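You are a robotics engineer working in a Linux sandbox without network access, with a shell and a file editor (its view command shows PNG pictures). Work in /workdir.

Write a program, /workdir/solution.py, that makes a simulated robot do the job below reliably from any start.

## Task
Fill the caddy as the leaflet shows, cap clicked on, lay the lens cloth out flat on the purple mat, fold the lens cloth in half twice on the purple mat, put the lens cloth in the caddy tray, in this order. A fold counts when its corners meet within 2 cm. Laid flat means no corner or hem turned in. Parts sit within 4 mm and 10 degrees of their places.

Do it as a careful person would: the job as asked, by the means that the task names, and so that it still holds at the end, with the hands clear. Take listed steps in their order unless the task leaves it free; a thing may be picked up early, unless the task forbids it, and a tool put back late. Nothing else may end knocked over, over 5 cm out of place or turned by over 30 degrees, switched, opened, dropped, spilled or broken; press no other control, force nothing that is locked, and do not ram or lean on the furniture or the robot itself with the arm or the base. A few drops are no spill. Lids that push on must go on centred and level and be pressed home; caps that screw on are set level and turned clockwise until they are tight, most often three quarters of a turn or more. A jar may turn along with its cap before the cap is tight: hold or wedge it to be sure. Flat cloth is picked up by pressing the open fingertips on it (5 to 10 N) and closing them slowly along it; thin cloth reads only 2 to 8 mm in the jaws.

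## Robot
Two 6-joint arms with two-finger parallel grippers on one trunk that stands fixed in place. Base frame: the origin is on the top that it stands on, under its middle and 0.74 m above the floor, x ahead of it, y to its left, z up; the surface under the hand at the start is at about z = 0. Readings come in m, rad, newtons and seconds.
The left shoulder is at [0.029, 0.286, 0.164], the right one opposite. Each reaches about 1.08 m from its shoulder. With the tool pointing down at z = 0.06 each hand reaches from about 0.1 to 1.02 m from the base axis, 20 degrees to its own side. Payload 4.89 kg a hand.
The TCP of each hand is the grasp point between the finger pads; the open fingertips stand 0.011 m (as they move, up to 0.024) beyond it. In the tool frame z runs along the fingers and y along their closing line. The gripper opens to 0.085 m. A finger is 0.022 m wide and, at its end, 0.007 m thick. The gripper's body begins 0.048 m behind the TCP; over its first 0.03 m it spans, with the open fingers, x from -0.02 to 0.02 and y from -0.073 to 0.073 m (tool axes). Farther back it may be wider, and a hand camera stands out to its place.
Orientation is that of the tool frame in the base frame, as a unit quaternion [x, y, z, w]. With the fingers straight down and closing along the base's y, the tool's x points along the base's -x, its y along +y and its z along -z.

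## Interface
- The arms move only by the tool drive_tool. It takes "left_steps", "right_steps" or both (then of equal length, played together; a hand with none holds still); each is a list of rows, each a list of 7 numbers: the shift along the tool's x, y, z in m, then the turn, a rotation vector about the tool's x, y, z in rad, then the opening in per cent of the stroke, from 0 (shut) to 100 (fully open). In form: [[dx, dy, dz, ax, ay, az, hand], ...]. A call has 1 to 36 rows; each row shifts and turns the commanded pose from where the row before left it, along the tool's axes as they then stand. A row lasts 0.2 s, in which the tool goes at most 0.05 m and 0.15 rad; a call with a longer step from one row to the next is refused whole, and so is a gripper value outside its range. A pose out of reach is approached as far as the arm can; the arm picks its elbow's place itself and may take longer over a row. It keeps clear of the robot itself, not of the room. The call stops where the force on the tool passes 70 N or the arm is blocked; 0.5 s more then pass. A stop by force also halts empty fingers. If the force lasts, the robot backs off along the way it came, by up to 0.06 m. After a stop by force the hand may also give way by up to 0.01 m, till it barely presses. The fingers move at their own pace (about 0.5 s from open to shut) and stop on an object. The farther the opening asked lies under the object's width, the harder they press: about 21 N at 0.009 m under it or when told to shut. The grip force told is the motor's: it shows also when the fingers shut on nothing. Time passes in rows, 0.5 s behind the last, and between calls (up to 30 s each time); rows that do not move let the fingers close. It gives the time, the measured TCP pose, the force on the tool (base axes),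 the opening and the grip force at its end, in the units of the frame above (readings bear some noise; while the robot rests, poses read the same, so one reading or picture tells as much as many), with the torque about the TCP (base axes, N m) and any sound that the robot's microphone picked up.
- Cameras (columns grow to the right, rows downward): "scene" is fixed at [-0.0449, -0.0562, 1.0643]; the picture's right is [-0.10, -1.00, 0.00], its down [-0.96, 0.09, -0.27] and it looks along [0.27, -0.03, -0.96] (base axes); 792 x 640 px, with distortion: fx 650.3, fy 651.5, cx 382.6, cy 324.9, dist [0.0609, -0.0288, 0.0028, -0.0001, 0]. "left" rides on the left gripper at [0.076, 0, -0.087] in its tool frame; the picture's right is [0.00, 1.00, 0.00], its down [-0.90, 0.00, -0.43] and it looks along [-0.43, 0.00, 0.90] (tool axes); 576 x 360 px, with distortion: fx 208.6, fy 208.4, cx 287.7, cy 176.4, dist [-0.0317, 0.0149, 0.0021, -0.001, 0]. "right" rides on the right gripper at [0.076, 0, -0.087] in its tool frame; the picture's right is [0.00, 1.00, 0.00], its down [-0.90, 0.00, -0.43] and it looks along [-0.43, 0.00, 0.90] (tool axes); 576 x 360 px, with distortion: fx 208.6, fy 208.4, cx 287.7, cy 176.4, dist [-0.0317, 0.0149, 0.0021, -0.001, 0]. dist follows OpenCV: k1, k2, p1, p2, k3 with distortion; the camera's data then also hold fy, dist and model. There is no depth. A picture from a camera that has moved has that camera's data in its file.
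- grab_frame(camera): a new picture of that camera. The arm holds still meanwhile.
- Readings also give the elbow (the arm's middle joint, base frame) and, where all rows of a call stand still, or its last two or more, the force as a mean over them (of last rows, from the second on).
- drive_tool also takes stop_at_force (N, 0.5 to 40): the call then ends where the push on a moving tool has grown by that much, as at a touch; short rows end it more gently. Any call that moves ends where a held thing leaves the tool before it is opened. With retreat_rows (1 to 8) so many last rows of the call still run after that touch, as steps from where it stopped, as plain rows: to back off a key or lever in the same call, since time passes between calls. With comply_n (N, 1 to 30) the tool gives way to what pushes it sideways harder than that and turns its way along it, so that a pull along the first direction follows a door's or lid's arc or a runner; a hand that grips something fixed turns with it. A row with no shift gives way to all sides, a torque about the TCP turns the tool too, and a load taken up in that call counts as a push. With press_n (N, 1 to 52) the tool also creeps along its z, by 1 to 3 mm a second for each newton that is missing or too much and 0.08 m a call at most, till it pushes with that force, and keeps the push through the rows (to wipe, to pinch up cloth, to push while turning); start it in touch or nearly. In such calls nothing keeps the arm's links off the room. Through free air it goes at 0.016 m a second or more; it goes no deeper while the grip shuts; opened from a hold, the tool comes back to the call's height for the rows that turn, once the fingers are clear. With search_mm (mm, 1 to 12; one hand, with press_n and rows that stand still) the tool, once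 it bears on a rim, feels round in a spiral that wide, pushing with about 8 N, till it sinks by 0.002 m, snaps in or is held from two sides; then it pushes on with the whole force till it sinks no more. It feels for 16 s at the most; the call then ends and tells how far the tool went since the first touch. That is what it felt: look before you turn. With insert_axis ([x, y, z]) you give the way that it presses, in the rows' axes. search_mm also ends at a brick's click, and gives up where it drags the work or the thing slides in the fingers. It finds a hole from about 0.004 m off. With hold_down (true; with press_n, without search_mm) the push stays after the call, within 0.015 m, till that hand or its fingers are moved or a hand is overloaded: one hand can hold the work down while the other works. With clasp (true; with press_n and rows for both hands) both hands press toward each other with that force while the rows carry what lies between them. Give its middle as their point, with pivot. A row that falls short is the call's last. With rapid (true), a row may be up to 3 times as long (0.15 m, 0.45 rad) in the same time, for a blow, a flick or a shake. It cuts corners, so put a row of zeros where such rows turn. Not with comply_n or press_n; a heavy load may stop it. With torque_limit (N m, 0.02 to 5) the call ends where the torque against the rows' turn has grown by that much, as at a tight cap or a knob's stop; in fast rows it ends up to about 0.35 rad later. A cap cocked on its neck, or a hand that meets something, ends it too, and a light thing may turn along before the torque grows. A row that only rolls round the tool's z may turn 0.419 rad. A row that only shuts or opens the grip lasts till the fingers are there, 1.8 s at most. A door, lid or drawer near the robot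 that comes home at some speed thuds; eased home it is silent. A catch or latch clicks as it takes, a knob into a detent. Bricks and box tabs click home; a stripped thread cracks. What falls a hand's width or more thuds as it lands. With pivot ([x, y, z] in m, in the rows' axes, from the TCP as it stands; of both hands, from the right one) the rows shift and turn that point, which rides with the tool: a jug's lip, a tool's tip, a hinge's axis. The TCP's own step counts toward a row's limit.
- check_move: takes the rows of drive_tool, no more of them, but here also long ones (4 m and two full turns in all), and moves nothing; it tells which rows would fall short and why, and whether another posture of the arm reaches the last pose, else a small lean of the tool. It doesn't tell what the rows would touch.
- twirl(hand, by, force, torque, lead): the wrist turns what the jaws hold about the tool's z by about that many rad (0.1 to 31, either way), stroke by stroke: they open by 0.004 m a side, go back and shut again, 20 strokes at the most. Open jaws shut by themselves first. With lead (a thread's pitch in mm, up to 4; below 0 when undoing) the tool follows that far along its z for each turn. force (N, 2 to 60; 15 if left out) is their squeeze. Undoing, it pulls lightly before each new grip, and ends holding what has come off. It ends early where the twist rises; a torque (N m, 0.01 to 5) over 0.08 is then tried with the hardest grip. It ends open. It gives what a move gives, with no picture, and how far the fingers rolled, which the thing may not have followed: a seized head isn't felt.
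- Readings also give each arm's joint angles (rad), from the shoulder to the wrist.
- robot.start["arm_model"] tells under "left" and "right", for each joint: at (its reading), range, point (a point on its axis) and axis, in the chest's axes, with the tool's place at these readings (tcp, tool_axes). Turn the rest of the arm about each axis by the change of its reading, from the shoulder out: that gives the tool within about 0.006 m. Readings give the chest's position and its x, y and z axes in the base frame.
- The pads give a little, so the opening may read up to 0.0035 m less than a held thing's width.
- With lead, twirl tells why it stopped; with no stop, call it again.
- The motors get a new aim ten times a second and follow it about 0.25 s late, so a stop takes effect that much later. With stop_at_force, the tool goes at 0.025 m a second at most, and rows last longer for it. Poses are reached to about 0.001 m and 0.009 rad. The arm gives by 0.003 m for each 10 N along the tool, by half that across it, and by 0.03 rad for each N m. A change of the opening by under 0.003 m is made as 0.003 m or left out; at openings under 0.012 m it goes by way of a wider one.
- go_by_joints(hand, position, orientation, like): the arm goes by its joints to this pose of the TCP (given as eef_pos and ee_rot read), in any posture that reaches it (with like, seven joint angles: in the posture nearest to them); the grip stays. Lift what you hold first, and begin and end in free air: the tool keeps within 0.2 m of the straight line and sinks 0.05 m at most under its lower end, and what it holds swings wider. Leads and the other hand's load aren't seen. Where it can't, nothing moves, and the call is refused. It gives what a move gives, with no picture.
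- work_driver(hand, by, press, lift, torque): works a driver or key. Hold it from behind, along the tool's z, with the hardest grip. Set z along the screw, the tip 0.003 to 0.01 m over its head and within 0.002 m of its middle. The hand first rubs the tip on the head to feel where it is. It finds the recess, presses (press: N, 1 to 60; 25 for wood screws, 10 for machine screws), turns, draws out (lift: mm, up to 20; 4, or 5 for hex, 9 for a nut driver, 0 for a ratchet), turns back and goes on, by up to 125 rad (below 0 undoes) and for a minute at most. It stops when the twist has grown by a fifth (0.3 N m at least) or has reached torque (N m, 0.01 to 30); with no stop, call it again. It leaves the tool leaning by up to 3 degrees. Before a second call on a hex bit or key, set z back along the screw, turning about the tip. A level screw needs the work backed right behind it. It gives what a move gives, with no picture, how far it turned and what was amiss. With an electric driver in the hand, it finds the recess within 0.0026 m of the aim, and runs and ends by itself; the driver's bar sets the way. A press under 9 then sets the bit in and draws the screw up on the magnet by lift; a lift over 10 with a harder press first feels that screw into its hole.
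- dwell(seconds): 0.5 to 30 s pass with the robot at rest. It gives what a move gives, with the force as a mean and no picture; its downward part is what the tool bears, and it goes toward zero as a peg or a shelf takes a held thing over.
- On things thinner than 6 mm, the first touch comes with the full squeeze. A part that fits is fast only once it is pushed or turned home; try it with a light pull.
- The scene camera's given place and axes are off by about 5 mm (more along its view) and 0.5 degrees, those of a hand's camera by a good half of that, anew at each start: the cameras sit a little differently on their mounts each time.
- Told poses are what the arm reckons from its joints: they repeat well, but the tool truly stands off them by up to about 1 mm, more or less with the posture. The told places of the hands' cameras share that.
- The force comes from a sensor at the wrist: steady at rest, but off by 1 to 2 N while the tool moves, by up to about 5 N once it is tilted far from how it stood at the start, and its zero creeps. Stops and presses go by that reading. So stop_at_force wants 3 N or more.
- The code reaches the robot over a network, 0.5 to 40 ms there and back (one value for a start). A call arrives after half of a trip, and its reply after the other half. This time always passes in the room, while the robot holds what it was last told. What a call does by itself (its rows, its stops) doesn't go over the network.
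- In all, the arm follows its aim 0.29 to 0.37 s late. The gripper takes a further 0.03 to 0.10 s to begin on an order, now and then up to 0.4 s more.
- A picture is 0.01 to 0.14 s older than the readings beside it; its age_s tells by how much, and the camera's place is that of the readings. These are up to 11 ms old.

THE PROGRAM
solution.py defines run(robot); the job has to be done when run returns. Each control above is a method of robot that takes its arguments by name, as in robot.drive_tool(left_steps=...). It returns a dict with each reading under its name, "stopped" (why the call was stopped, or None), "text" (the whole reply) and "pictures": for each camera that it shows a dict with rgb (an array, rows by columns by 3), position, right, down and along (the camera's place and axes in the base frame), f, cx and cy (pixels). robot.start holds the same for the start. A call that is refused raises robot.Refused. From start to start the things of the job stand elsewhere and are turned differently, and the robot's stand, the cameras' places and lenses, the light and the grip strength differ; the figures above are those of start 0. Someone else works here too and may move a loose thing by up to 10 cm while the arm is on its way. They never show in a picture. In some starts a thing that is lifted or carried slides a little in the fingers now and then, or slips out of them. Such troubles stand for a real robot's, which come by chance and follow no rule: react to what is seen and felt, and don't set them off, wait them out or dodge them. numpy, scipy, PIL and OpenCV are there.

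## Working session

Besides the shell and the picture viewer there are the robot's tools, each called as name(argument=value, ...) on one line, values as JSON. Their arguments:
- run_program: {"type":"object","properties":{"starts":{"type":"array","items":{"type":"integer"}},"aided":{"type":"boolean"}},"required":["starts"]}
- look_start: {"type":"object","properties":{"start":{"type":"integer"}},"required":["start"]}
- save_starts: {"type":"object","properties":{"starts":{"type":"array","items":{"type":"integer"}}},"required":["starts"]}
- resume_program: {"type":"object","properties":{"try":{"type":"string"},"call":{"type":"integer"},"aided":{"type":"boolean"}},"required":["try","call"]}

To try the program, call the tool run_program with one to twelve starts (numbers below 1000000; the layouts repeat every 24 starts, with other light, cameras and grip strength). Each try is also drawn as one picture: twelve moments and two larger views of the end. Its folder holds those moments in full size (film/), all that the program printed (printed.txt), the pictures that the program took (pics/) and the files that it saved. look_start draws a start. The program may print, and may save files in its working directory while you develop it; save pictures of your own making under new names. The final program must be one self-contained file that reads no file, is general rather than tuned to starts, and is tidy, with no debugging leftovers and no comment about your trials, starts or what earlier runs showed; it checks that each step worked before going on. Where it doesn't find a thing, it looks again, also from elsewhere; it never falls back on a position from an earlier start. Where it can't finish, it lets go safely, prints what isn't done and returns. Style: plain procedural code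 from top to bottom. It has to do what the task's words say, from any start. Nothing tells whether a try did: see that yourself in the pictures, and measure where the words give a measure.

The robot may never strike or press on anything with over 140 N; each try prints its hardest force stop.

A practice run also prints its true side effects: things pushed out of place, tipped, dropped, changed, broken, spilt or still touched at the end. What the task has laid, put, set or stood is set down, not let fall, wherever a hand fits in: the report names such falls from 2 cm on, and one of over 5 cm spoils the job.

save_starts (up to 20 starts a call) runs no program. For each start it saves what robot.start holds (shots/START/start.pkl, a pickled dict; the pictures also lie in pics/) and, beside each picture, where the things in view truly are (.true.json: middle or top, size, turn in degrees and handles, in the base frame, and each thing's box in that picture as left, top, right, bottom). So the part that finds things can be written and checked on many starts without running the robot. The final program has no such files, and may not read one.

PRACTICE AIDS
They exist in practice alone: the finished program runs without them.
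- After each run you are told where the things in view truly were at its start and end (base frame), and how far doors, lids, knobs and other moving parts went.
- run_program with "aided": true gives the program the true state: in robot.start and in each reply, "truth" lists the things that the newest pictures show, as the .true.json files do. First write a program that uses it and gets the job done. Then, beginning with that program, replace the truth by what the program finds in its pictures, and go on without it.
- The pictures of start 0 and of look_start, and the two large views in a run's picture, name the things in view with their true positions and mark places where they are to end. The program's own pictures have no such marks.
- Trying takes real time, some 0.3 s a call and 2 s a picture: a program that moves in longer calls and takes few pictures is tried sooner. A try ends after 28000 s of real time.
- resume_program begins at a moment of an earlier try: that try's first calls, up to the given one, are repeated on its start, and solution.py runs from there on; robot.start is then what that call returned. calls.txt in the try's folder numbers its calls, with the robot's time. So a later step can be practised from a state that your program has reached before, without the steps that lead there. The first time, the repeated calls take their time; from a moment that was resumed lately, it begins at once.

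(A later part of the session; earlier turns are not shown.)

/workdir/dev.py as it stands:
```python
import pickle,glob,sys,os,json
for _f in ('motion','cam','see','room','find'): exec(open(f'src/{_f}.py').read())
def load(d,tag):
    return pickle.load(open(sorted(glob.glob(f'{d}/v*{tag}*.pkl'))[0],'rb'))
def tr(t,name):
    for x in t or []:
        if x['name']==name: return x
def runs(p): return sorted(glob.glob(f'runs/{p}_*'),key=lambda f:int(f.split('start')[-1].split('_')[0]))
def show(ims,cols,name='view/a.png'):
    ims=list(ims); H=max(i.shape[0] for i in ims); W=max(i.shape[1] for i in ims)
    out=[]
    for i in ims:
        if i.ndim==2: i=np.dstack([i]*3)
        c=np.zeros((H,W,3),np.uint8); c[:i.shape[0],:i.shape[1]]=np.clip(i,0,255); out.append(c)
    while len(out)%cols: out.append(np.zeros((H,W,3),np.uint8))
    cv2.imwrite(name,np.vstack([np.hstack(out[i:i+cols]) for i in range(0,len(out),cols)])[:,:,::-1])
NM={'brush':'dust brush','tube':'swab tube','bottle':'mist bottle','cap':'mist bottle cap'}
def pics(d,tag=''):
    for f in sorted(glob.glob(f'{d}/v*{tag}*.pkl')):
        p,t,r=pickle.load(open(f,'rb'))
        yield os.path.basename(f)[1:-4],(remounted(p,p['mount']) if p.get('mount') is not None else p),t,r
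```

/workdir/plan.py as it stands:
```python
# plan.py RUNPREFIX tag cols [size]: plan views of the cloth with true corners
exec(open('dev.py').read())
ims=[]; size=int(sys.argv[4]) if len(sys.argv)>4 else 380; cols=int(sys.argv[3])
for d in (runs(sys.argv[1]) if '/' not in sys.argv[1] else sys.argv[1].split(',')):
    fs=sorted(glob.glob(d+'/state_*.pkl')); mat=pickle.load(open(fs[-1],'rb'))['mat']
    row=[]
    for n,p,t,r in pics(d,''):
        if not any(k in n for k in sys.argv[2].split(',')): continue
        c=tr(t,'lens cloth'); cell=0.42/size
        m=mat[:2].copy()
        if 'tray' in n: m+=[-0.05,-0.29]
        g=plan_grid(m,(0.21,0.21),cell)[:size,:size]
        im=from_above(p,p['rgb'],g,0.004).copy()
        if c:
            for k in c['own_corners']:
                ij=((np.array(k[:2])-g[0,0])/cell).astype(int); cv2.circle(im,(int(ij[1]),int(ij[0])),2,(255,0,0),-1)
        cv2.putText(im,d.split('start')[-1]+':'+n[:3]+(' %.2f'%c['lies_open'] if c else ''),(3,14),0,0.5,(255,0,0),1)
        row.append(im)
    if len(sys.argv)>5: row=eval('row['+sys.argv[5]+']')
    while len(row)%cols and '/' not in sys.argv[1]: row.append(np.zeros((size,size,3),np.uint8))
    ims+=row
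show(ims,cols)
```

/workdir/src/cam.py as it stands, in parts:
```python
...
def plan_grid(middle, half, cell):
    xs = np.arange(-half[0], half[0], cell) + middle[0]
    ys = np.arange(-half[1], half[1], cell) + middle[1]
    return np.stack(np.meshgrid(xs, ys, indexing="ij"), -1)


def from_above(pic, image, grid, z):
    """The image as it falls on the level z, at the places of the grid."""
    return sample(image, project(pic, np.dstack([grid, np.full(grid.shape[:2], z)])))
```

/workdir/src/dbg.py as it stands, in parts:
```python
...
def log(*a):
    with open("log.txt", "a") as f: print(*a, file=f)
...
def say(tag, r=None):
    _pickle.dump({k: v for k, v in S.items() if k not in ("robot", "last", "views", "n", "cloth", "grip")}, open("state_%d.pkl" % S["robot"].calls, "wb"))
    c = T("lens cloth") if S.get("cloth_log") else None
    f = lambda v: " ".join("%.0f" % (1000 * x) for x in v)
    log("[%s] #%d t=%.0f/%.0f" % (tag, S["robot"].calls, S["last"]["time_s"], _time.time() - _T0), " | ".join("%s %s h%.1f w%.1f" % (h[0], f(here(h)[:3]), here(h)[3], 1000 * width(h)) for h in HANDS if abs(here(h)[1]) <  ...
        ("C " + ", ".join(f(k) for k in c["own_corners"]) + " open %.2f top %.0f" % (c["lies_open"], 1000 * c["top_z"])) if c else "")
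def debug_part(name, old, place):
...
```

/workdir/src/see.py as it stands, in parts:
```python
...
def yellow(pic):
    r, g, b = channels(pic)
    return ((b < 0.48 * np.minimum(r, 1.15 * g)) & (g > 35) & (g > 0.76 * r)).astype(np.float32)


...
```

run_program(starts=[0,3,4,7,8,13,15,21,22,23], aided=true)

```text
start 0: the program ran to its end; ended at 667 s after 347 calls; force stops 0; side effects: none; picture: runs/033_start0/film.png
truly, at the start (base frame, m): dust brush middle [0.181, 0.175, 0.007], turned -47.0 degrees; swab tube middle [0.405, 0.244, 0.036], turned -176.0 degrees; mist bottle middle [0.513, 0.146, 0.05], turned 71.0 degrees; mist bottle cap middle [0.371, 0.2, 0.013], turned 46.0 degrees; lens cloth middle [0.011, 0.238, 0.018], its own corners [[0.106, 0.191, 0.001], [0.103, 0.261, 0.008], [-0.064, 0.255, 0.001], [-0.033, 0.135, 0.001]], 28% lying open; purple mat top [0.33, -0.04, 0.002], turned -90.0 degrees; caddy tray top [0.272, -0.332, 0.004], turned -90.0 degrees; leaflet middle [0.592, -0.363, 0.133], turned -90.0 degrees; cleaning caddy middle [0.3, -0.332, 0.01], turned -90.0 degrees; thumb nut middle [0.435, 0.44, 0.009], turned -90.0 degrees; top pad middle [0.37, 0.415, 0.006], turned -90.0 degrees
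truly, at the end (base frame, m): dust brush middle [0.181, 0.175, 0.007], turned -47.0 degrees; swab tube middle [0.405, 0.244, 0.036], turned -176.0 degrees; mist bottle middle [0.513, 0.146, 0.05], turned 71.0 degrees; mist bottle cap middle [0.371, 0.2, 0.013], turned 46.0 degrees; lens cloth middle [0.263, -0.333, 0.01], its own corners [[0.313, -0.264, 0.005], [0.306, -0.281, 0.012], [0.324, -0.254, 0.014], [0.325, -0.258, 0.013]], 26% lying open; purple mat top [0.33, -0.04, 0.002], turned -90.0 degrees; caddy tray top [0.272, -0.332, 0.004], turned -90.0 degrees; cleaning caddy middle [0.3, -0.332, 0.01], turned -90.0 degrees; leaflet middle [0.592, -0.363, 0.133], turned -90.0 degrees; top pad middle [0.37, 0.415, 0.006], turned -90.0 degrees; thumb nut middle [0.435, 0.44, 0.009], turned -90.0 degrees; thumb nut middle [0.435, 0.492, 0.009], turned -90.0 degrees; pressure plate middle [0.245, 0.43, 0.02], turned -90.0 degrees; thumb nut middle [0.435, 0.544, 0.009], turned -90.0 degrees; new screen middle [0.37, 0.558, 0.01], turned -90.0 degrees; thumb nut middle [0.435, 0.596, 0.009], turned -90.0 degrees

start 3: the program ran to its end; ended at 373 s after 180 calls; force stops 0; side effects: none; picture: runs/033_start3/film.png
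truly, at the start (base frame, m): dust brush middle [0.438, 0.175, 0.007], turned -121.0 degrees; swab tube middle [0.224, 0.145, 0.036], turned 155.0 degrees; mist bottle middle [0.3, 0.14, 0.05], turned 97.0 degrees; mist bottle cap middle [0.162, 0.276, 0.013], turned -120.0 degrees; lens cloth middle [0.086, 0.16, 0.017], its own corners [[0.177, 0.115, 0.001], [0.164, 0.2, 0.015], [0.027, 0.153, 0.001], [0.049, 0.06, 0.001]], 26% lying open; purple mat top [0.38, -0.09, 0.002], turned -90.0 degrees; caddy tray top [0.322, -0.382, 0.004], turned -90.0 degrees; leaflet middle [0.645, -0.45, 0.133], turned -90.0 degrees; cleaning caddy middle [0.35, -0.382, 0.01], turned -90.0 degrees; thumb nut middle [0.485, 0.39, 0.009], turned -90.0 degrees; top pad middle [0.42, 0.365, 0.006], turned -90.0 degrees; thumb nut middle [0.485, 0.442, 0.009], turned -90.0 degrees
truly, at the end (base frame, m): dust brush middle [0.438, 0.175, 0.007], turned -121.0 degrees; swab tube middle [0.224, 0.145, 0.036], turned 155.0 degrees; mist bottle middle [0.3, 0.14, 0.05], turned 97.0 degrees; lens cloth middle [0.325, -0.38, 0.01], its own corners [[0.389, -0.317, 0.011], [0.389, -0.322, 0.005], [0.392, -0.311, 0.007], [0.394, -0.311, 0.01]], 26% lying open; purple mat top [0.38, -0.09, 0.002], turned -90.0 degrees; caddy tray top [0.322, -0.382, 0.004], turned -90.0 degrees; cleaning caddy middle [0.35, -0.382, 0.01], turned -90.0 degrees; leaflet middle [0.645, -0.45, 0.133], turned -90.0 degrees; leaflet middle [0.637, 0.58, 0.133], turned -90.0 degrees; press base middle [0.3, 0.58, 0.035], turned -90.0 degrees

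start 4: the program ran to its end; ended at 554 s after 271 calls; force stops 0; side effects: none; picture: runs/033_start4/film.png
truly, at the start (base frame, m): dust brush middle [0.309, 0.276, 0.007], turned -20.0 degrees; swab tube middle [0.421, 0.169, 0.036], turned 30.0 degrees; mist bottle middle [0.323, 0.207, 0.05], turned 117.0 degrees; mist bottle cap middle [0.106, 0.075, 0.013], turned 49.0 degrees; lens cloth middle [0.071, 0.216, 0.016], its own corners [[0.171, 0.173, 0.001], [0.157, 0.248, 0.02], [0.004, 0.217, 0.001], [0.045, 0.117, 0.001]], 27% lying open; purple mat top [0.33, -0.04, 0.002], turned -90.0 degrees; caddy tray top [0.272, -0.332, 0.004], turned -90.0 degrees; leaflet middle [0.586, -0.383, 0.133], turned -92.0 degrees; thumb nut middle [0.435, 0.44, 0.009], turned -90.0 degrees; cleaning caddy middle [0.3, -0.332, 0.01], turned -90.0 degrees; top pad middle [0.37, 0.415, 0.006], turned -90.0 degrees; thumb nut middle [0.435, 0.492, 0.009], turned -90.0 degrees; leaflet middle [0.587, 0.63, 0.133], turned -90.0 degrees; thumb nut middle [0.435, 0.544, 0.009], turned -90.0 degrees
truly, at the end (base frame, m): dust brush middle [0.309, 0.276, 0.007], turned -20.0 degrees; swab tube middle [0.421, 0.169, 0.036], turned 30.0 degrees; mist bottle middle [0.323, 0.207, 0.05], turned 117.0 degrees; mist bottle cap middle [0.118, 0.029, 0.013], turned -52.0 degrees; lens cloth middle [0.496, -0.072, 0.02], its own corners [[0.448, -0.177, 0.006], [0.492, -0.116, 0.003], [0.522, 0.051, 0.015], [0.463, 0.04, 0.013]], 28% lying open; purple mat top [0.33, -0.04, 0.002], turned -90.0 degrees; caddy tray top [0.272, -0.332, 0.004], turned -90.0 degrees; leaflet middle [0.586, -0.383, 0.133], turned -92.0 degrees; cleaning caddy middle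 [0.3, -0.332, 0.01], turned -90.0 degrees; top pad middle [0.37, 0.415, 0.006], turned -90.0 degrees; thumb nut middle [0.435, 0.44, 0.009], turned -90.0 degrees; thumb nut middle [0.435, 0.492, 0.009], turned -90.0 degrees; pressure plate middle [0.245, 0.43, 0.02], turned -90.0 degrees

start 7: the program ran to its end; ended at 540 s after 283 calls; force stops 0; side effects: none; picture: runs/033_start7/film.png
truly, at the start (base frame, m): dust brush middle [0.336, 0.219, 0.007], turned 73.0 degrees; swab tube middle [0.362, 0.296, 0.036], turned -179.0 degrees; mist bottle middle [0.514, 0.205, 0.05], turned 80.0 degrees; mist bottle cap middle [0.201, 0.287, 0.013], turned -64.0 degrees; lens cloth middle [0.127, 0.214, 0.018], its own corners [[0.221, 0.205, 0.003], [0.188, 0.278, 0.009], [0.057, 0.189, 0.001], [0.146, 0.104, 0.001]], 25% lying open; purple mat top [0.38, 0.01, 0.002], turned -90.0 degrees; caddy tray top [0.322, -0.282, 0.004], turned -90.0 degrees; thumb nut middle [0.485, 0.49, 0.009], turned -90.0 degrees; top pad middle [0.42, 0.465, 0.006], turned -90.0 degrees; leaflet middle [0.643, -0.336, 0.133], turned -91.0 degrees; thumb nut middle [0.485, 0.542, 0.009], turned -90.0 degrees; thumb nut middle [0.485, 0.594, 0.009], turned -90.0 degrees; cleaning caddy middle [0.35, -0.282, 0.01], turned -90.0 degrees; pressure plate middle [0.295, 0.48, 0.02], turned -90.0 degrees; new screen middle [0.42, 0.608, 0.01], turned -90.0 degrees; leaflet middle [0.637, 0.68, 0.133], turned -90.0 degrees
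truly, at the end (base frame, m): dust brush middle [0.336, 0.219, 0.007], turned 73.0 degrees; swab tube middle [0.362, 0.296, 0.036], turned -179.0 degrees; mist bottle middle [0.514, 0.206, 0.05], turned 80.0 degrees; mist bottle cap middle [0.201, 0.287, 0.013], turned -64.0 degrees; lens cloth middle [0.39, 0.013, 0.007], its own corners [[0.237, 0.13, 0.003], [0.5, 0.112, 0.003], [0.521, -0.078, 0.02], [0.312, -0.097, 0.003]], 77% lying open; purple mat top [0.38, 0.01, 0.002], turned -90.0 degrees; caddy tray top [0.322, -0.282, 0.004], turned -90.0 degrees; cleaning caddy middle [0.35, -0.282, 0.01], turned -90.0 degrees; leaflet middle [0.643, -0.336, 0.133], turned -91.0 degrees; top pad middle [0.42, 0.465, 0.006], turned -90.0 degrees; pressure plate middle [0.295, 0.48, 0.02], turned -90.0 degrees

start 8: the program ran to its end; ended at 522 s after 277 calls; force stops 0; side effects: none; picture: runs/033_start8/film.png
truly, at the start (base frame, m): dust brush middle [0.219, 0.277, 0.007], turned -157.0 degrees; swab tube middle [0.55, 0.202, 0.036], turned 57.0 degrees; mist bottle middle [0.41, 0.315, 0.05], turned 62.0 degrees; mist bottle cap middle [0.568, 0.134, 0.013], turned 86.0 degrees; lens cloth middle [0.047, 0.223, 0.016], its own corners [[0.146, 0.215, 0.012], [0.112, 0.288, 0.007], [-0.013, 0.198, 0.001], [0.048, 0.111, 0.001]], 27% lying open; purple mat top [0.38, 0.01, 0.002], turned -90.0 degrees; caddy tray top [0.322, -0.282, 0.004], turned -90.0 degrees; leaflet middle [0.635, -0.342, 0.133], turned -92.0 degrees; thumb nut middle [0.485, 0.49, 0.009], turned -90.0 degrees; top pad middle [0.42, 0.465, 0.006], turned -90.0 degrees; cleaning caddy middle [0.35, -0.282, 0.01], turned -90.0 degrees; thumb nut middle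 [0.485, 0.542, 0.009], turned -90.0 degrees; pressure plate middle [0.295, 0.48, 0.02], turned -90.0 degrees
truly, at the end (base frame, m): dust brush middle [0.219, 0.277, 0.007], turned -157.0 degrees; swab tube middle [0.55, 0.202, 0.036], turned 57.0 degrees; mist bottle middle [0.41, 0.315, 0.05], turned 62.0 degrees; mist bottle cap middle [0.559, 0.131, 0.013], turned 82.0 degrees; lens cloth middle [0.38, 0.016, 0.004], its own corners [[0.51, -0.099, 0.003], [0.522, 0.148, 0.005], [0.245, 0.158, 0.005], [0.25, -0.111, 0.003]], 99% lying open; purple mat top [0.38, 0.01, 0.002], turned -90.0 degrees; caddy tray top [0.322, -0.282, 0.004], turned -90.0 degrees; cleaning caddy middle [0.35, -0.282, 0.01], turned -90.0 degrees; leaflet middle [0.635, -0.342, 0.133], turned -92.0 degrees; top pad middle [0.42, 0.465, 0.006], turned -90.0 degrees; thumb nut middle [0.485, 0.49, 0.009], turned -90.0 degrees; thumb nut middle [0.485, 0.542, 0.009], turned -90.0 degrees

start 13: the program ran to its end; ended at 548 s after 292 calls; force stops 0; side effects: none; picture: runs/033_start13/film.png
truly, at the start (base frame, m): dust brush middle [0.601, 0.299, 0.007], turned 33.0 degrees; swab tube middle [0.399, 0.284, 0.036], turned 16.0 degrees; mist bottle middle [0.251, 0.243, 0.05], turned 100.0 degrees; mist bottle cap middle [0.323, 0.232, 0.013], turned 168.0 degrees; lens cloth middle [0.09, 0.184, 0.017], its own corners [[0.184, 0.16, 0.006], [0.163, 0.239, 0.011], [0.002, 0.163, 0.001], [0.094, 0.082, 0.001]], 26% lying open; purple mat top [0.38, 0.01, 0.002], turned -90.0 degrees; caddy tray top [0.322, -0.282, 0.004], turned -90.0 degrees; leaflet middle [0.645, -0.35, 0.133], turned -90.0 degrees; thumb nut middle [0.485, 0.49, 0.009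], turned -90.0 degrees; cleaning caddy middle [0.35, -0.282, 0.01], turned -90.0 degrees; thumb nut middle [0.485, 0.542, 0.009], turned -90.0 degrees; top pad middle [0.42, 0.465, 0.006], turned -90.0 degrees; leaflet middle [0.637, 0.68, 0.133], turned -90.0 degrees; thumb nut middle [0.485, 0.594, 0.009], turned -90.0 degrees; new screen middle [0.42, 0.608, 0.01], turned -90.0 degrees; thumb nut middle [0.485, 0.646, 0.009], turned -90.0 degrees
truly, at the end (base frame, m): dust brush middle [0.601, 0.299, 0.007], turned 33.0 degrees; swab tube middle [0.399, 0.284, 0.036], turned 16.0 degrees; mist bottle middle [0.251, 0.243, 0.05], turned 100.0 degrees; mist bottle cap middle [0.323, 0.232, 0.013], turned 168.0 degrees; lens cloth middle [0.376, 0.03, 0.006], its own corners [[0.259, -0.064, 0.006], [0.509, -0.099, 0.003], [0.496, 0.139, 0.003], [0.268, 0.119, 0.005]], 81% lying open; purple mat top [0.38, 0.01, 0.002], turned -90.0 degrees; caddy tray top [0.322, -0.282, 0.004], turned -90.0 degrees; cleaning caddy middle [0.35, -0.282, 0.01], turned -90.0 degrees; pressure plate middle [0.295, 0.48, 0.02], turned -90.0 degrees; top pad middle [0.42, 0.465, 0.006], turned -90.0 degrees; thumb nut middle [0.485, 0.49, 0.009], turned -90.0 degrees

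start 15: the program ran to its end; ended at 500 s after 247 calls; force stops 0; side effects: none; picture: runs/033_start15/film.png
truly, at the start (base frame, m): dust brush middle [0.338, 0.159, 0.007], turned 53.0 degrees; swab tube middle [0.27, 0.143, 0.036], turned -68.0 degrees; mist bottle middle [0.238, 0.249, 0.05], turned 18.0 degrees; mist bottle cap middle [0.534, 0.135, 0.013], turned -153.0 degrees; lens cloth middle [0.079, 0.145, 0.017], its own corners [[0.166, 0.117, 0.013], [0.152, 0.198, 0.012], [0.021, 0.116, 0.001], [0.094, 0.04, 0.001]], 26% lying open; purple mat top [0.38, -0.09, 0.002], turned -90.0 degrees; caddy tray top [0.322, -0.382, 0.004], turned -90.0 degrees; leaflet middle [0.64, -0.435, 0.133], turned -92.0 degrees; cleaning caddy middle [0.35, -0.382, 0.01], turned -90.0 degrees; thumb nut middle [0.485, 0.39, 0.009], turned -90.0 degrees; top pad middle [0.42, 0.365, 0.006], turned -90.0 degrees; thumb nut middle [0.485, 0.442, 0.009], turned -90.0 degrees; thumb nut middle [0.485, 0.494, 0.009], turned -90.0 degrees
truly, at the end (base frame, m): dust brush middle [0.338, 0.159, 0.007], turned 53.0 degrees; swab tube middle [0.27, 0.143, 0.036], turned -68.0 degrees; mist bottle middle [0.238, 0.249, 0.05], turned 18.0 degrees; mist bottle cap middle [0.534, 0.135, 0.013], turned -153.0 degrees; lens cloth middle [0.323, -0.387, 0.011], its own corners [[0.395, -0.323, 0.009], [0.377, -0.324, 0.005], [0.38, -0.323, 0.014], [0.385, -0.333, 0.017]], 26% lying open; purple mat top [0.38, -0.09, 0.002], turned -90.0 degrees; caddy tray top [0.322, -0.382, 0.004], turned -90.0 degrees; cleaning caddy middle [0.35, -0.382, 0.01], turned -90.0 degrees; leaflet middle [0.64, -0.435, 0.133], turned -92.0 degrees; top pad middle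 [0.42, 0.365, 0.006], turned -90.0 degrees; thumb nut middle [0.485, 0.39, 0.009], turned -90.0 degrees; thumb nut middle [0.485, 0.442, 0.009], turned -90.0 degrees; thumb nut middle [0.485, 0.494, 0.009], turned -90.0 degrees; new screen middle [0.42, 0.508, 0.01], turned -90.0 degrees; thumb nut middle [0.485, 0.546, 0.009], turned -90.0 degrees; leaflet middle [0.637, 0.58, 0.133], turned -90.0 degrees

start 21: the program ran to its end; ended at 534 s after 291 calls; force stops 0; side effects: none; picture: runs/033_start21/film.png
truly, at the start (base frame, m): dust brush middle [0.44, 0.226, 0.007], turned -168.0 degrees; mist bottle middle [0.261, 0.211, 0.05], turned -100.0 degrees; mist bottle cap middle [0.331, 0.323, 0.013], turned -149.0 degrees; purple mat top [0.38, 0.01, 0.002], turned -90.0 degrees; caddy tray top [0.322, -0.282, 0.004], turned -90.0 degrees; leaflet middle [0.639, -0.349, 0.133], turned -91.0 degrees; cleaning caddy middle [0.35, -0.282, 0.01], turned -90.0 degrees; thumb nut middle [0.485, 0.49, 0.009], turned -90.0 degrees; top pad middle [0.42, 0.465, 0.006], turned -90.0 degrees; thumb nut middle [0.485, 0.542, 0.009], turned -90.0 degrees; leaflet middle [0.637, 0.68, 0.133], turned -90.0 degrees; thumb nut middle [0.485, 0.594, 0.009], turned -90.0 degrees; thumb nut middle [0.485, 0.646, 0.009], turned -90.0 degrees; new screen middle [0.42, 0.608, 0.01], turned -90.0 degrees
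truly, at the end (base frame, m): dust brush middle [0.44, 0.226, 0.007], turned -168.0 degrees; swab tube middle [0.162, 0.272, 0.036], turned -132.0 degrees; mist bottle cap middle [0.331, 0.323, 0.013], turned -149.0 degrees; lens cloth middle [0.378, 0.012, 0.006], its own corners [[0.486, -0.045, 0.003], [0.25, -0.101, 0.004], [0.241, 0.144, 0.003], [0.513, 0.127, 0.003]], 82% lying open; purple mat top [0.38, 0.01, 0.002], turned -90.0 degrees; caddy tray top [0.322, -0.282, 0.004], turned -90.0 degrees; cleaning caddy middle [0.35, -0.282, 0.01], turned -90.0 degrees; leaflet middle [0.639, -0.349, 0.133], turned -91.0 degrees; top pad middle [0.42, 0.465, 0.006], turned -90.0 degrees; thumb nut middle [0.485, 0.49, 0.009], turned -90.0 degrees; pressure plate middle [0.295, 0.48, 0.02], turned -90.0 degrees; thumb nut middle [0.485, 0.542, 0.009], turned -90.0 degrees

start 22: the program ran to its end; ended at 583 s after 301 calls; force stops 0; side effects: none; picture: runs/033_start22/film.png
truly, at the start (base frame, m): dust brush middle [0.579, 0.037, 0.007], turned 24.0 degrees; swab tube middle [0.263, 0.242, 0.036], turned -68.0 degrees; mist bottle middle [0.355, 0.227, 0.05], turned -18.0 degrees; mist bottle cap middle [0.301, 0.172, 0.013], turned -91.0 degrees; lens cloth middle [-0.017, 0.222, 0.019], its own corners [[0.069, 0.181, 0.011], [0.06, 0.261, 0.013], [-0.069, 0.207, 0.001], [-0.043, 0.114, 0.001]], 23% lying open; purple mat top [0.33, -0.04, 0.002], turned -90.0 degrees; caddy tray top [0.272, -0.332, 0.004], turned -90.0 degrees; leaflet middle [0.595, -0.4, 0.133], turned -90.0 degrees; cleaning caddy middle [0.3, -0.332, 0.01], turned -90.0 degrees; thumb nut middle [0.435, 0.44, 0.009], turned -90.0 degrees; leaflet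 middle [0.587, 0.63, 0.133], turned -90.0 degrees; thumb nut middle [0.435, 0.492, 0.009], turned -90.0 degrees; top pad middle [0.37, 0.415, 0.006], turned -90.0 degrees
truly, at the end (base frame, m): dust brush middle [0.579, 0.037, 0.007], turned 24.0 degrees; swab tube middle [0.263, 0.242, 0.036], turned -68.0 degrees; mist bottle middle [0.355, 0.227, 0.05], turned -18.0 degrees; mist bottle cap middle [0.301, 0.172, 0.013], turned -91.0 degrees; lens cloth middle [0.38, -0.045, 0.011], its own corners [[0.45, 0.112, 0.007], [0.445, -0.13, 0.028], [0.458, -0.153, 0.022], [0.247, -0.031, 0.014]], 52% lying open; purple mat top [0.33, -0.04, 0.002], turned -90.0 degrees; caddy tray top [0.272, -0.332, 0.004], turned -90.0 degrees; cleaning caddy middle [0.3, -0.332, 0.01], turned -90.0 degrees; leaflet middle [0.595, -0.4, 0.133], turned -90.0 degrees; pressure plate middle [0.245, 0.43, 0.02], turned -90.0 degrees

start 23: the program ran to its end; ended at 554 s after 300 calls; force stops 0; side effects: none; picture: runs/033_start23/film.png
truly, at the start (base frame, m): dust brush middle [0.355, 0.248, 0.007], turned 11.0 degrees; swab tube middle [0.207, 0.269, 0.036], turned 143.0 degrees; mist bottle middle [0.496, 0.237, 0.05], turned -105.0 degrees; mist bottle cap middle [0.198, 0.085, 0.013], turned -64.0 degrees; lens cloth middle [0.029, 0.191, 0.017], its own corners [[0.113, 0.158, 0.001], [0.106, 0.236, 0.013], [-0.036, 0.191, 0.001], [0.008, 0.082, 0.001]], 25% lying open; purple mat top [0.38, -0.04, 0.002], turned -90.0 degrees; caddy tray top [0.322, -0.332, 0.004], turned -90.0 degrees; leaflet middle [0.645, -0.4, 0.133], turned -90.0 degrees; thumb nut middle [0.485, 0.44, 0.009], turned -90.0 degrees; cleaning caddy middle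 [0.35, -0.332, 0.01], turned -90.0 degrees; top pad middle [0.42, 0.415, 0.006], turned -90.0 degrees; thumb nut middle [0.485, 0.492, 0.009], turned -90.0 degrees; thumb nut middle [0.485, 0.544, 0.009], turned -90.0 degrees; leaflet middle [0.636, 0.63, 0.133], turned -90.0 degrees
truly, at the end (base frame, m): dust brush middle [0.355, 0.248, 0.007], turned 11.0 degrees; swab tube middle [0.207, 0.269, 0.036], turned 143.0 degrees; mist bottle middle [0.496, 0.237, 0.05], turned -105.0 degrees; mist bottle cap middle [0.201, 0.085, 0.013], turned -62.0 degrees; lens cloth middle [0.379, -0.036, 0.006], its own corners [[0.246, 0.103, 0.003], [0.276, -0.141, 0.018], [0.498, -0.13, 0.014], [0.503, 0.079, 0.006]], 84% lying open; purple mat top [0.38, -0.04, 0.002], turned -90.0 degrees; caddy tray top [0.322, -0.332, 0.004], turned -90.0 degrees; cleaning caddy middle [0.35, -0.332, 0.01], turned -90.0 degrees; pressure plate middle [0.295, 0.43, 0.02], turned -90.0 degrees; thumb nut middle [0.485, 0.44, 0.009], turned -90.0 degrees
```

```bash
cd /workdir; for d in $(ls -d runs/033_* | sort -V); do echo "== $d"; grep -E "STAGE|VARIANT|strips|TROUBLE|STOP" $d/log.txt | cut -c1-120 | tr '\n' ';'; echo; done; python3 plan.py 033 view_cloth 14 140
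```

```text
== runs/033_start0
  #111 t=218 STOP stopped in row 2 (right hand): the held thing left the tool; the commanded pose is now the measured on;STAGE flat 0.99;strips [ -8.9 -16.1] widths [141.5, 145.0];strips [20.   9.5] widths [151.4, 141.7];strips [12.  9.] widths [143.9, 138.0];STAGE strip True;VARIANT (0.45, 0.0);STAGE fold2 27;STAGE tray 32;
== runs/033_start3
STAGE flat 0.97;strips [-10.   -7.7] widths [142.0, 140.8];strips [10.5 16.5] widths [137.8, 149.6];strips [12. 12.] widths [136.6, 146.0];STAGE strip True;VARIANT (0.3, -0.002);STAGE fold2 13;STAGE tray 12;
== runs/033_start4

== runs/033_start7
STAGE flat 0.99;strips [ 0.  -1.8] widths [136.0, 137.9];strips [25. 18.] widths [157.0, 154.6];strips [12.5  9.5] widths [141.0, 144.1];STAGE strip True;VARIANT (0.3, 0.002);STAGE fold2 50;  #269 t=512 STOP stopped in row 2 (left hand): the held thing left the tool; the commanded pose is now the measured one;
== runs/033_start8
  #39 t=78 STOP stopped in row 2 (left hand): the held thing left the tool; the commanded pose is now the measured one [;
== runs/033_start13

== runs/033_start15
STAGE flat 0.98;strips [-0.1 -7.7] widths [137.0, 140.9];strips [10.   9.5] widths [143.2, 136.8];strips [11. 10.] widths [144.6, 140.0];STAGE strip True;VARIANT (0.3, 0.002);  #221 t=440 STOP stopped in row 17 (left hand): the held thing left the tool; the commanded pose is now the measured on;STAGE fold2 21;STAGE tray 18;
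== runs/033_start21
  #38 t=72 STOP stopped in row 2 (left hand): the held thing left the tool; the commanded pose is now the measured one [;
== runs/033_start22
  #47 t=88 STOP stopped in row 1 (right hand): the held thing left the tool; the commanded pose is now the measured one ;STAGE flat 0.98;strips [-9.9 -2. ] widths [142.0, 138.0];strips [14.5 12.5] widths [146.9, 148.0];STAGE strip True;VARIANT (0.45, 0.0);STAGE fold2 43;
== runs/033_start23
  #43 t=87 STOP stopped in row 2 (right hand): the held thing left the tool; the commanded pose is now the measured one ;  #245 t=447 STOP stopped in row 2 (left hand): the held thing left the tool; the commanded pose is now the measured one;
```

View /workdir/view/a.png

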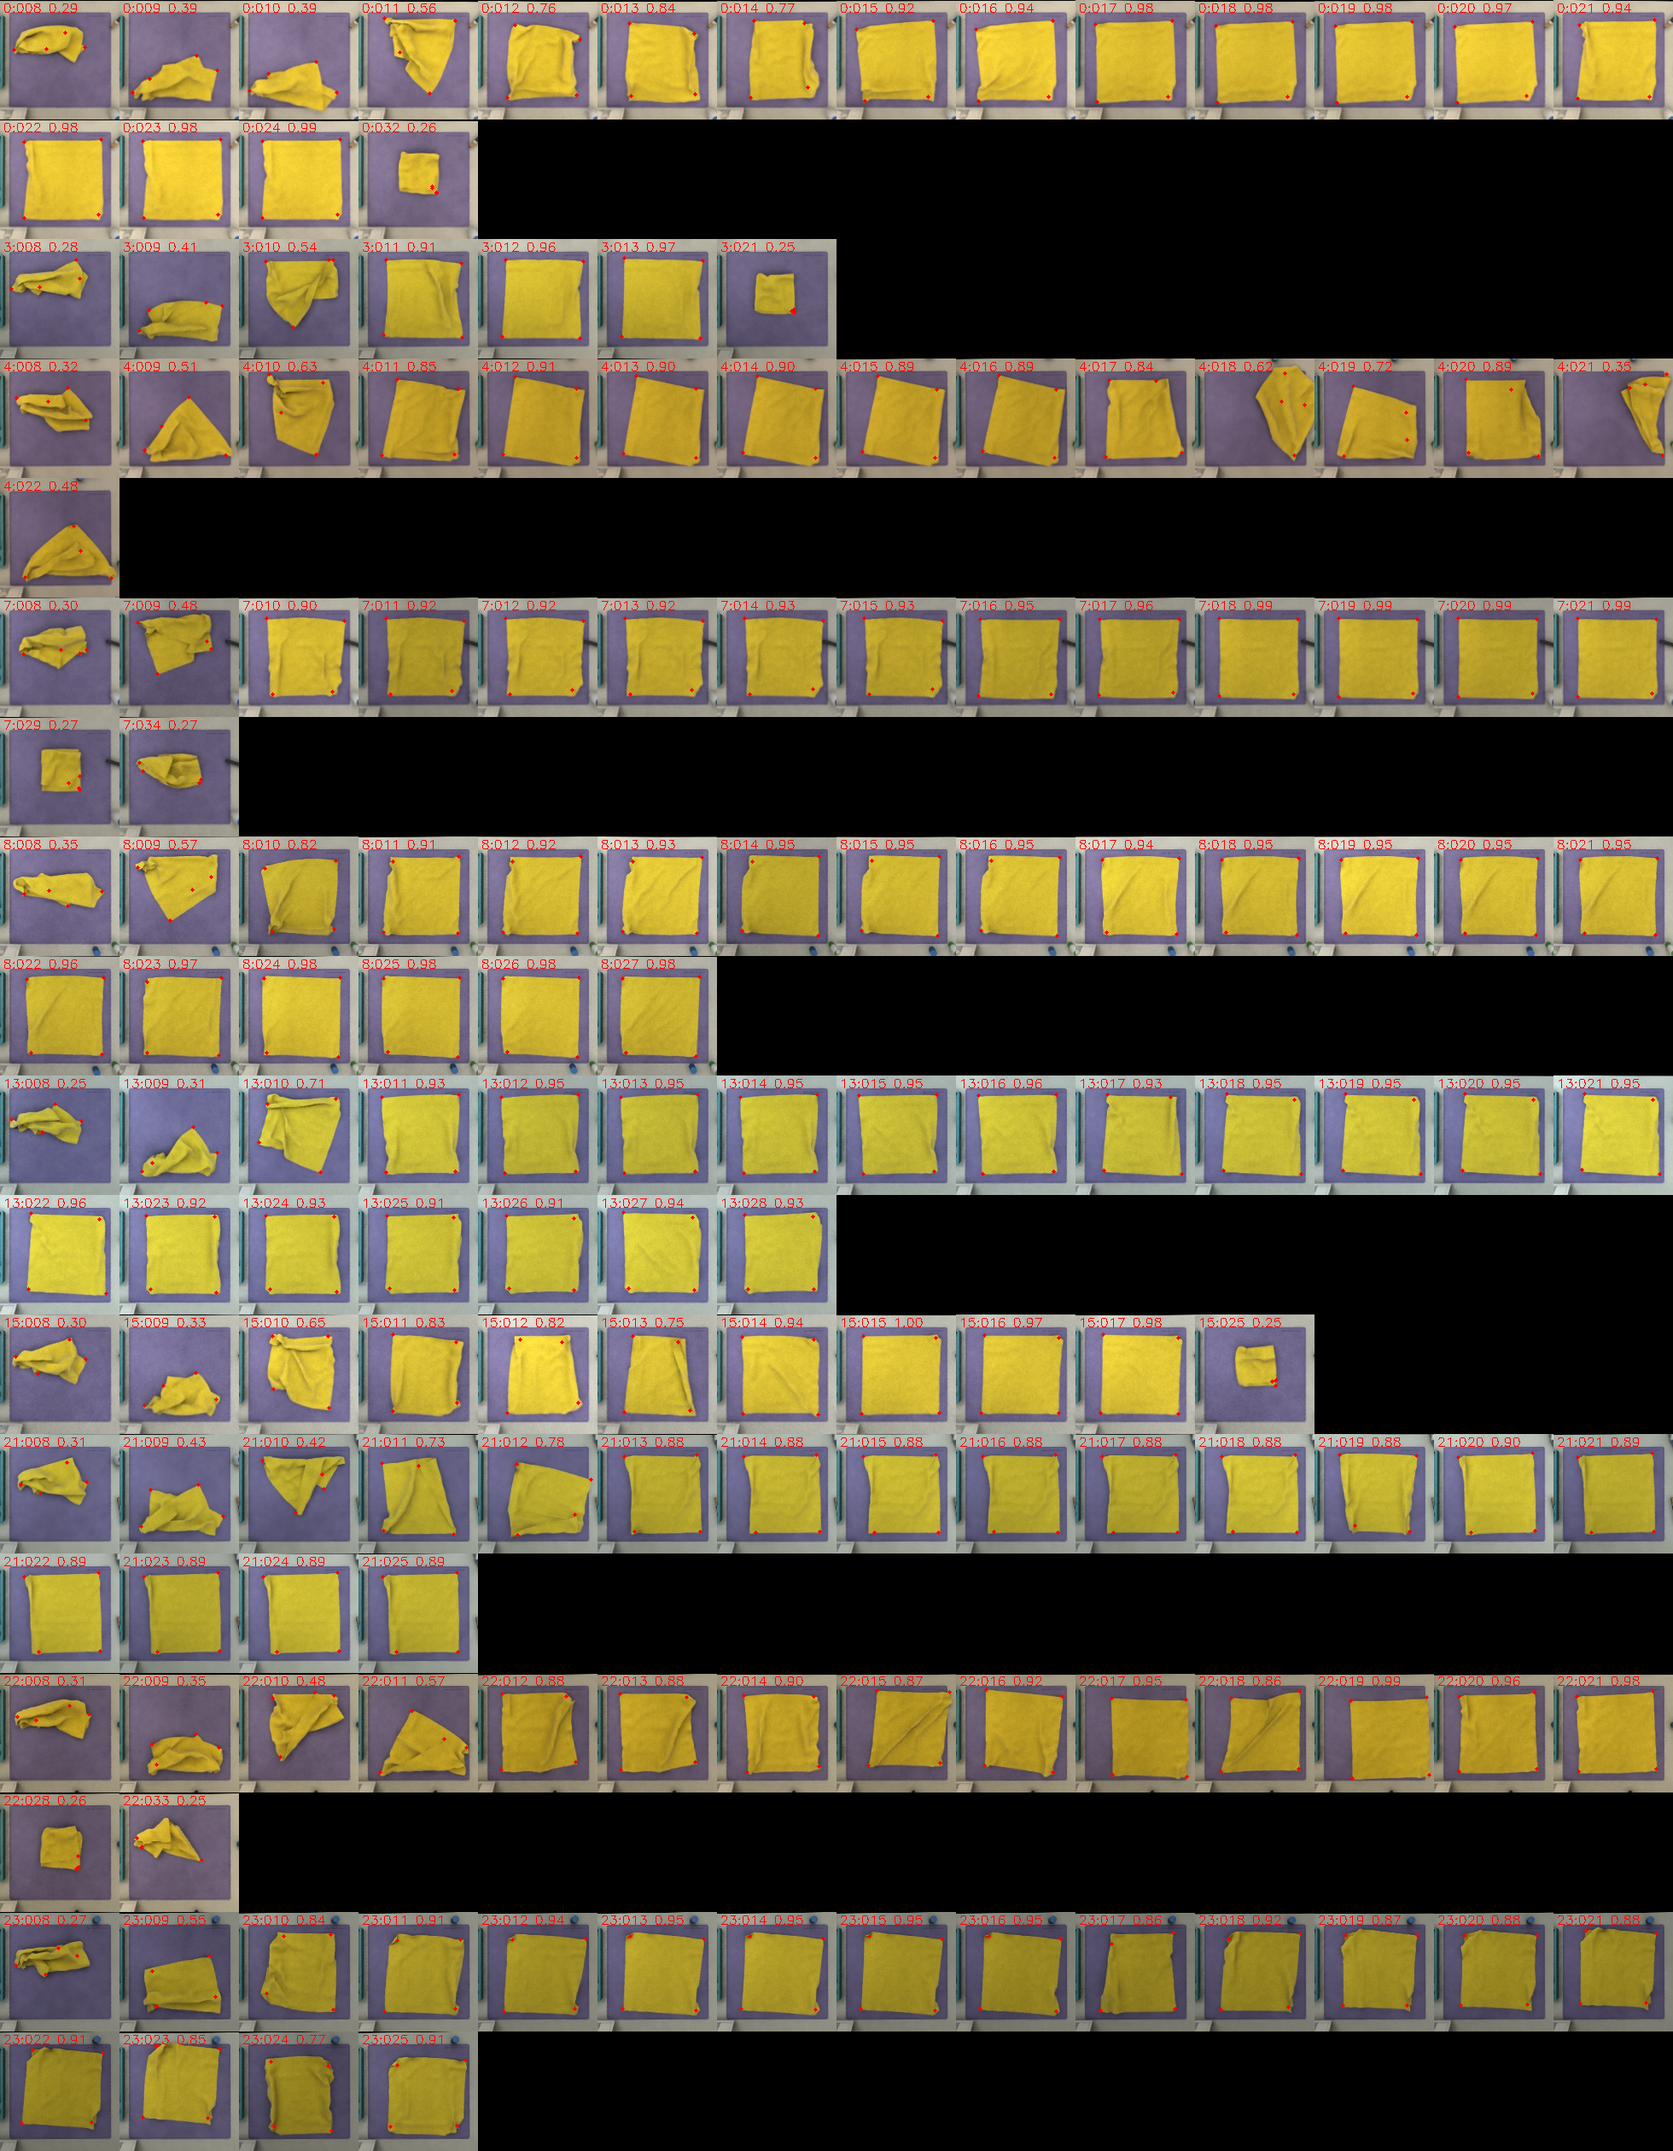

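```bash
cd /workdir && cat > seq.py <<'E'
# seq.py RUN: list the views with the action before each
exec(open('dev.py').read())
import re
def views(d):
    out=[]; last='out'
    for l in open(d+'/log.txt'):
        if l.startswith('[taut]'): last='spread'
        elif l.startswith('[drawn]'): last='drawn'
        elif l.startswith('[hang]'): last='fold'
        elif l.startswith('[pinch]'): last='miss'
        elif l.startswith('[view]'): out.append((last,int(re.search(r'#(\d+)',l)[1]))); last='?'
    return [(a,k,n,p,t) for (a,k),(n,p,t,r) in zip(out,pics(d,'view_cloth'))]
def plan_of(d,p,t,size=300,half=0.17,label=''):
    c=tr(t,'lens cloth'); m=np.mean(c['own_corners'],0)[:2]; cell=2*half/size
    g=plan_grid(m,(half,half),cell)[:size,:size]
    im=from_above(p,p['rgb'],g,0.004).astype(float); 
    y=yellow(p)>0.5; im=np.clip(im*205/np.median(p['rgb'][...,0][y]),0,255); im=np.clip((im-90)*1.6+40,0,255).astype(np.uint8)
    for k in c['own_corners']:
        ij=((np.array(k[:2])-g[0,0])/cell).astype(int); cv2.circle(im,(int(ij[1]),int(ij[0])),2,(255,0,0),-1)
        cv2.putText(im,'%.0f'%(1000*k[2]),(int(ij[1])+4,int(ij[0])),0,0.4,(255,0,0),1)
    cv2.putText(im,label+' %.2f'%c['lies_open'],(size//5,size//2),0,0.5,(255,0,0),1)
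    return im
if __name__=='__main__' and len(sys.argv)>1:
    ims=[]
    for d in runs(sys.argv[1]):
        for a,k,n,p,t in views(d):
            if a in sys.argv[2].split(',') and tr(t,'lens cloth')['lies_open']>float(sys.argv[3]):
                ims.append(plan_of(d,p,t,int(sys.argv[5]) if len(sys.argv)>5 else 280,label='%s:%s #%d'%(d.split('start')[-1],n[:3],k)))
    print(len(ims)); show(ims,int(sys.argv[4]))
E
python3 seq.py 033 spread 0.87 6 290
```

```text
22
```

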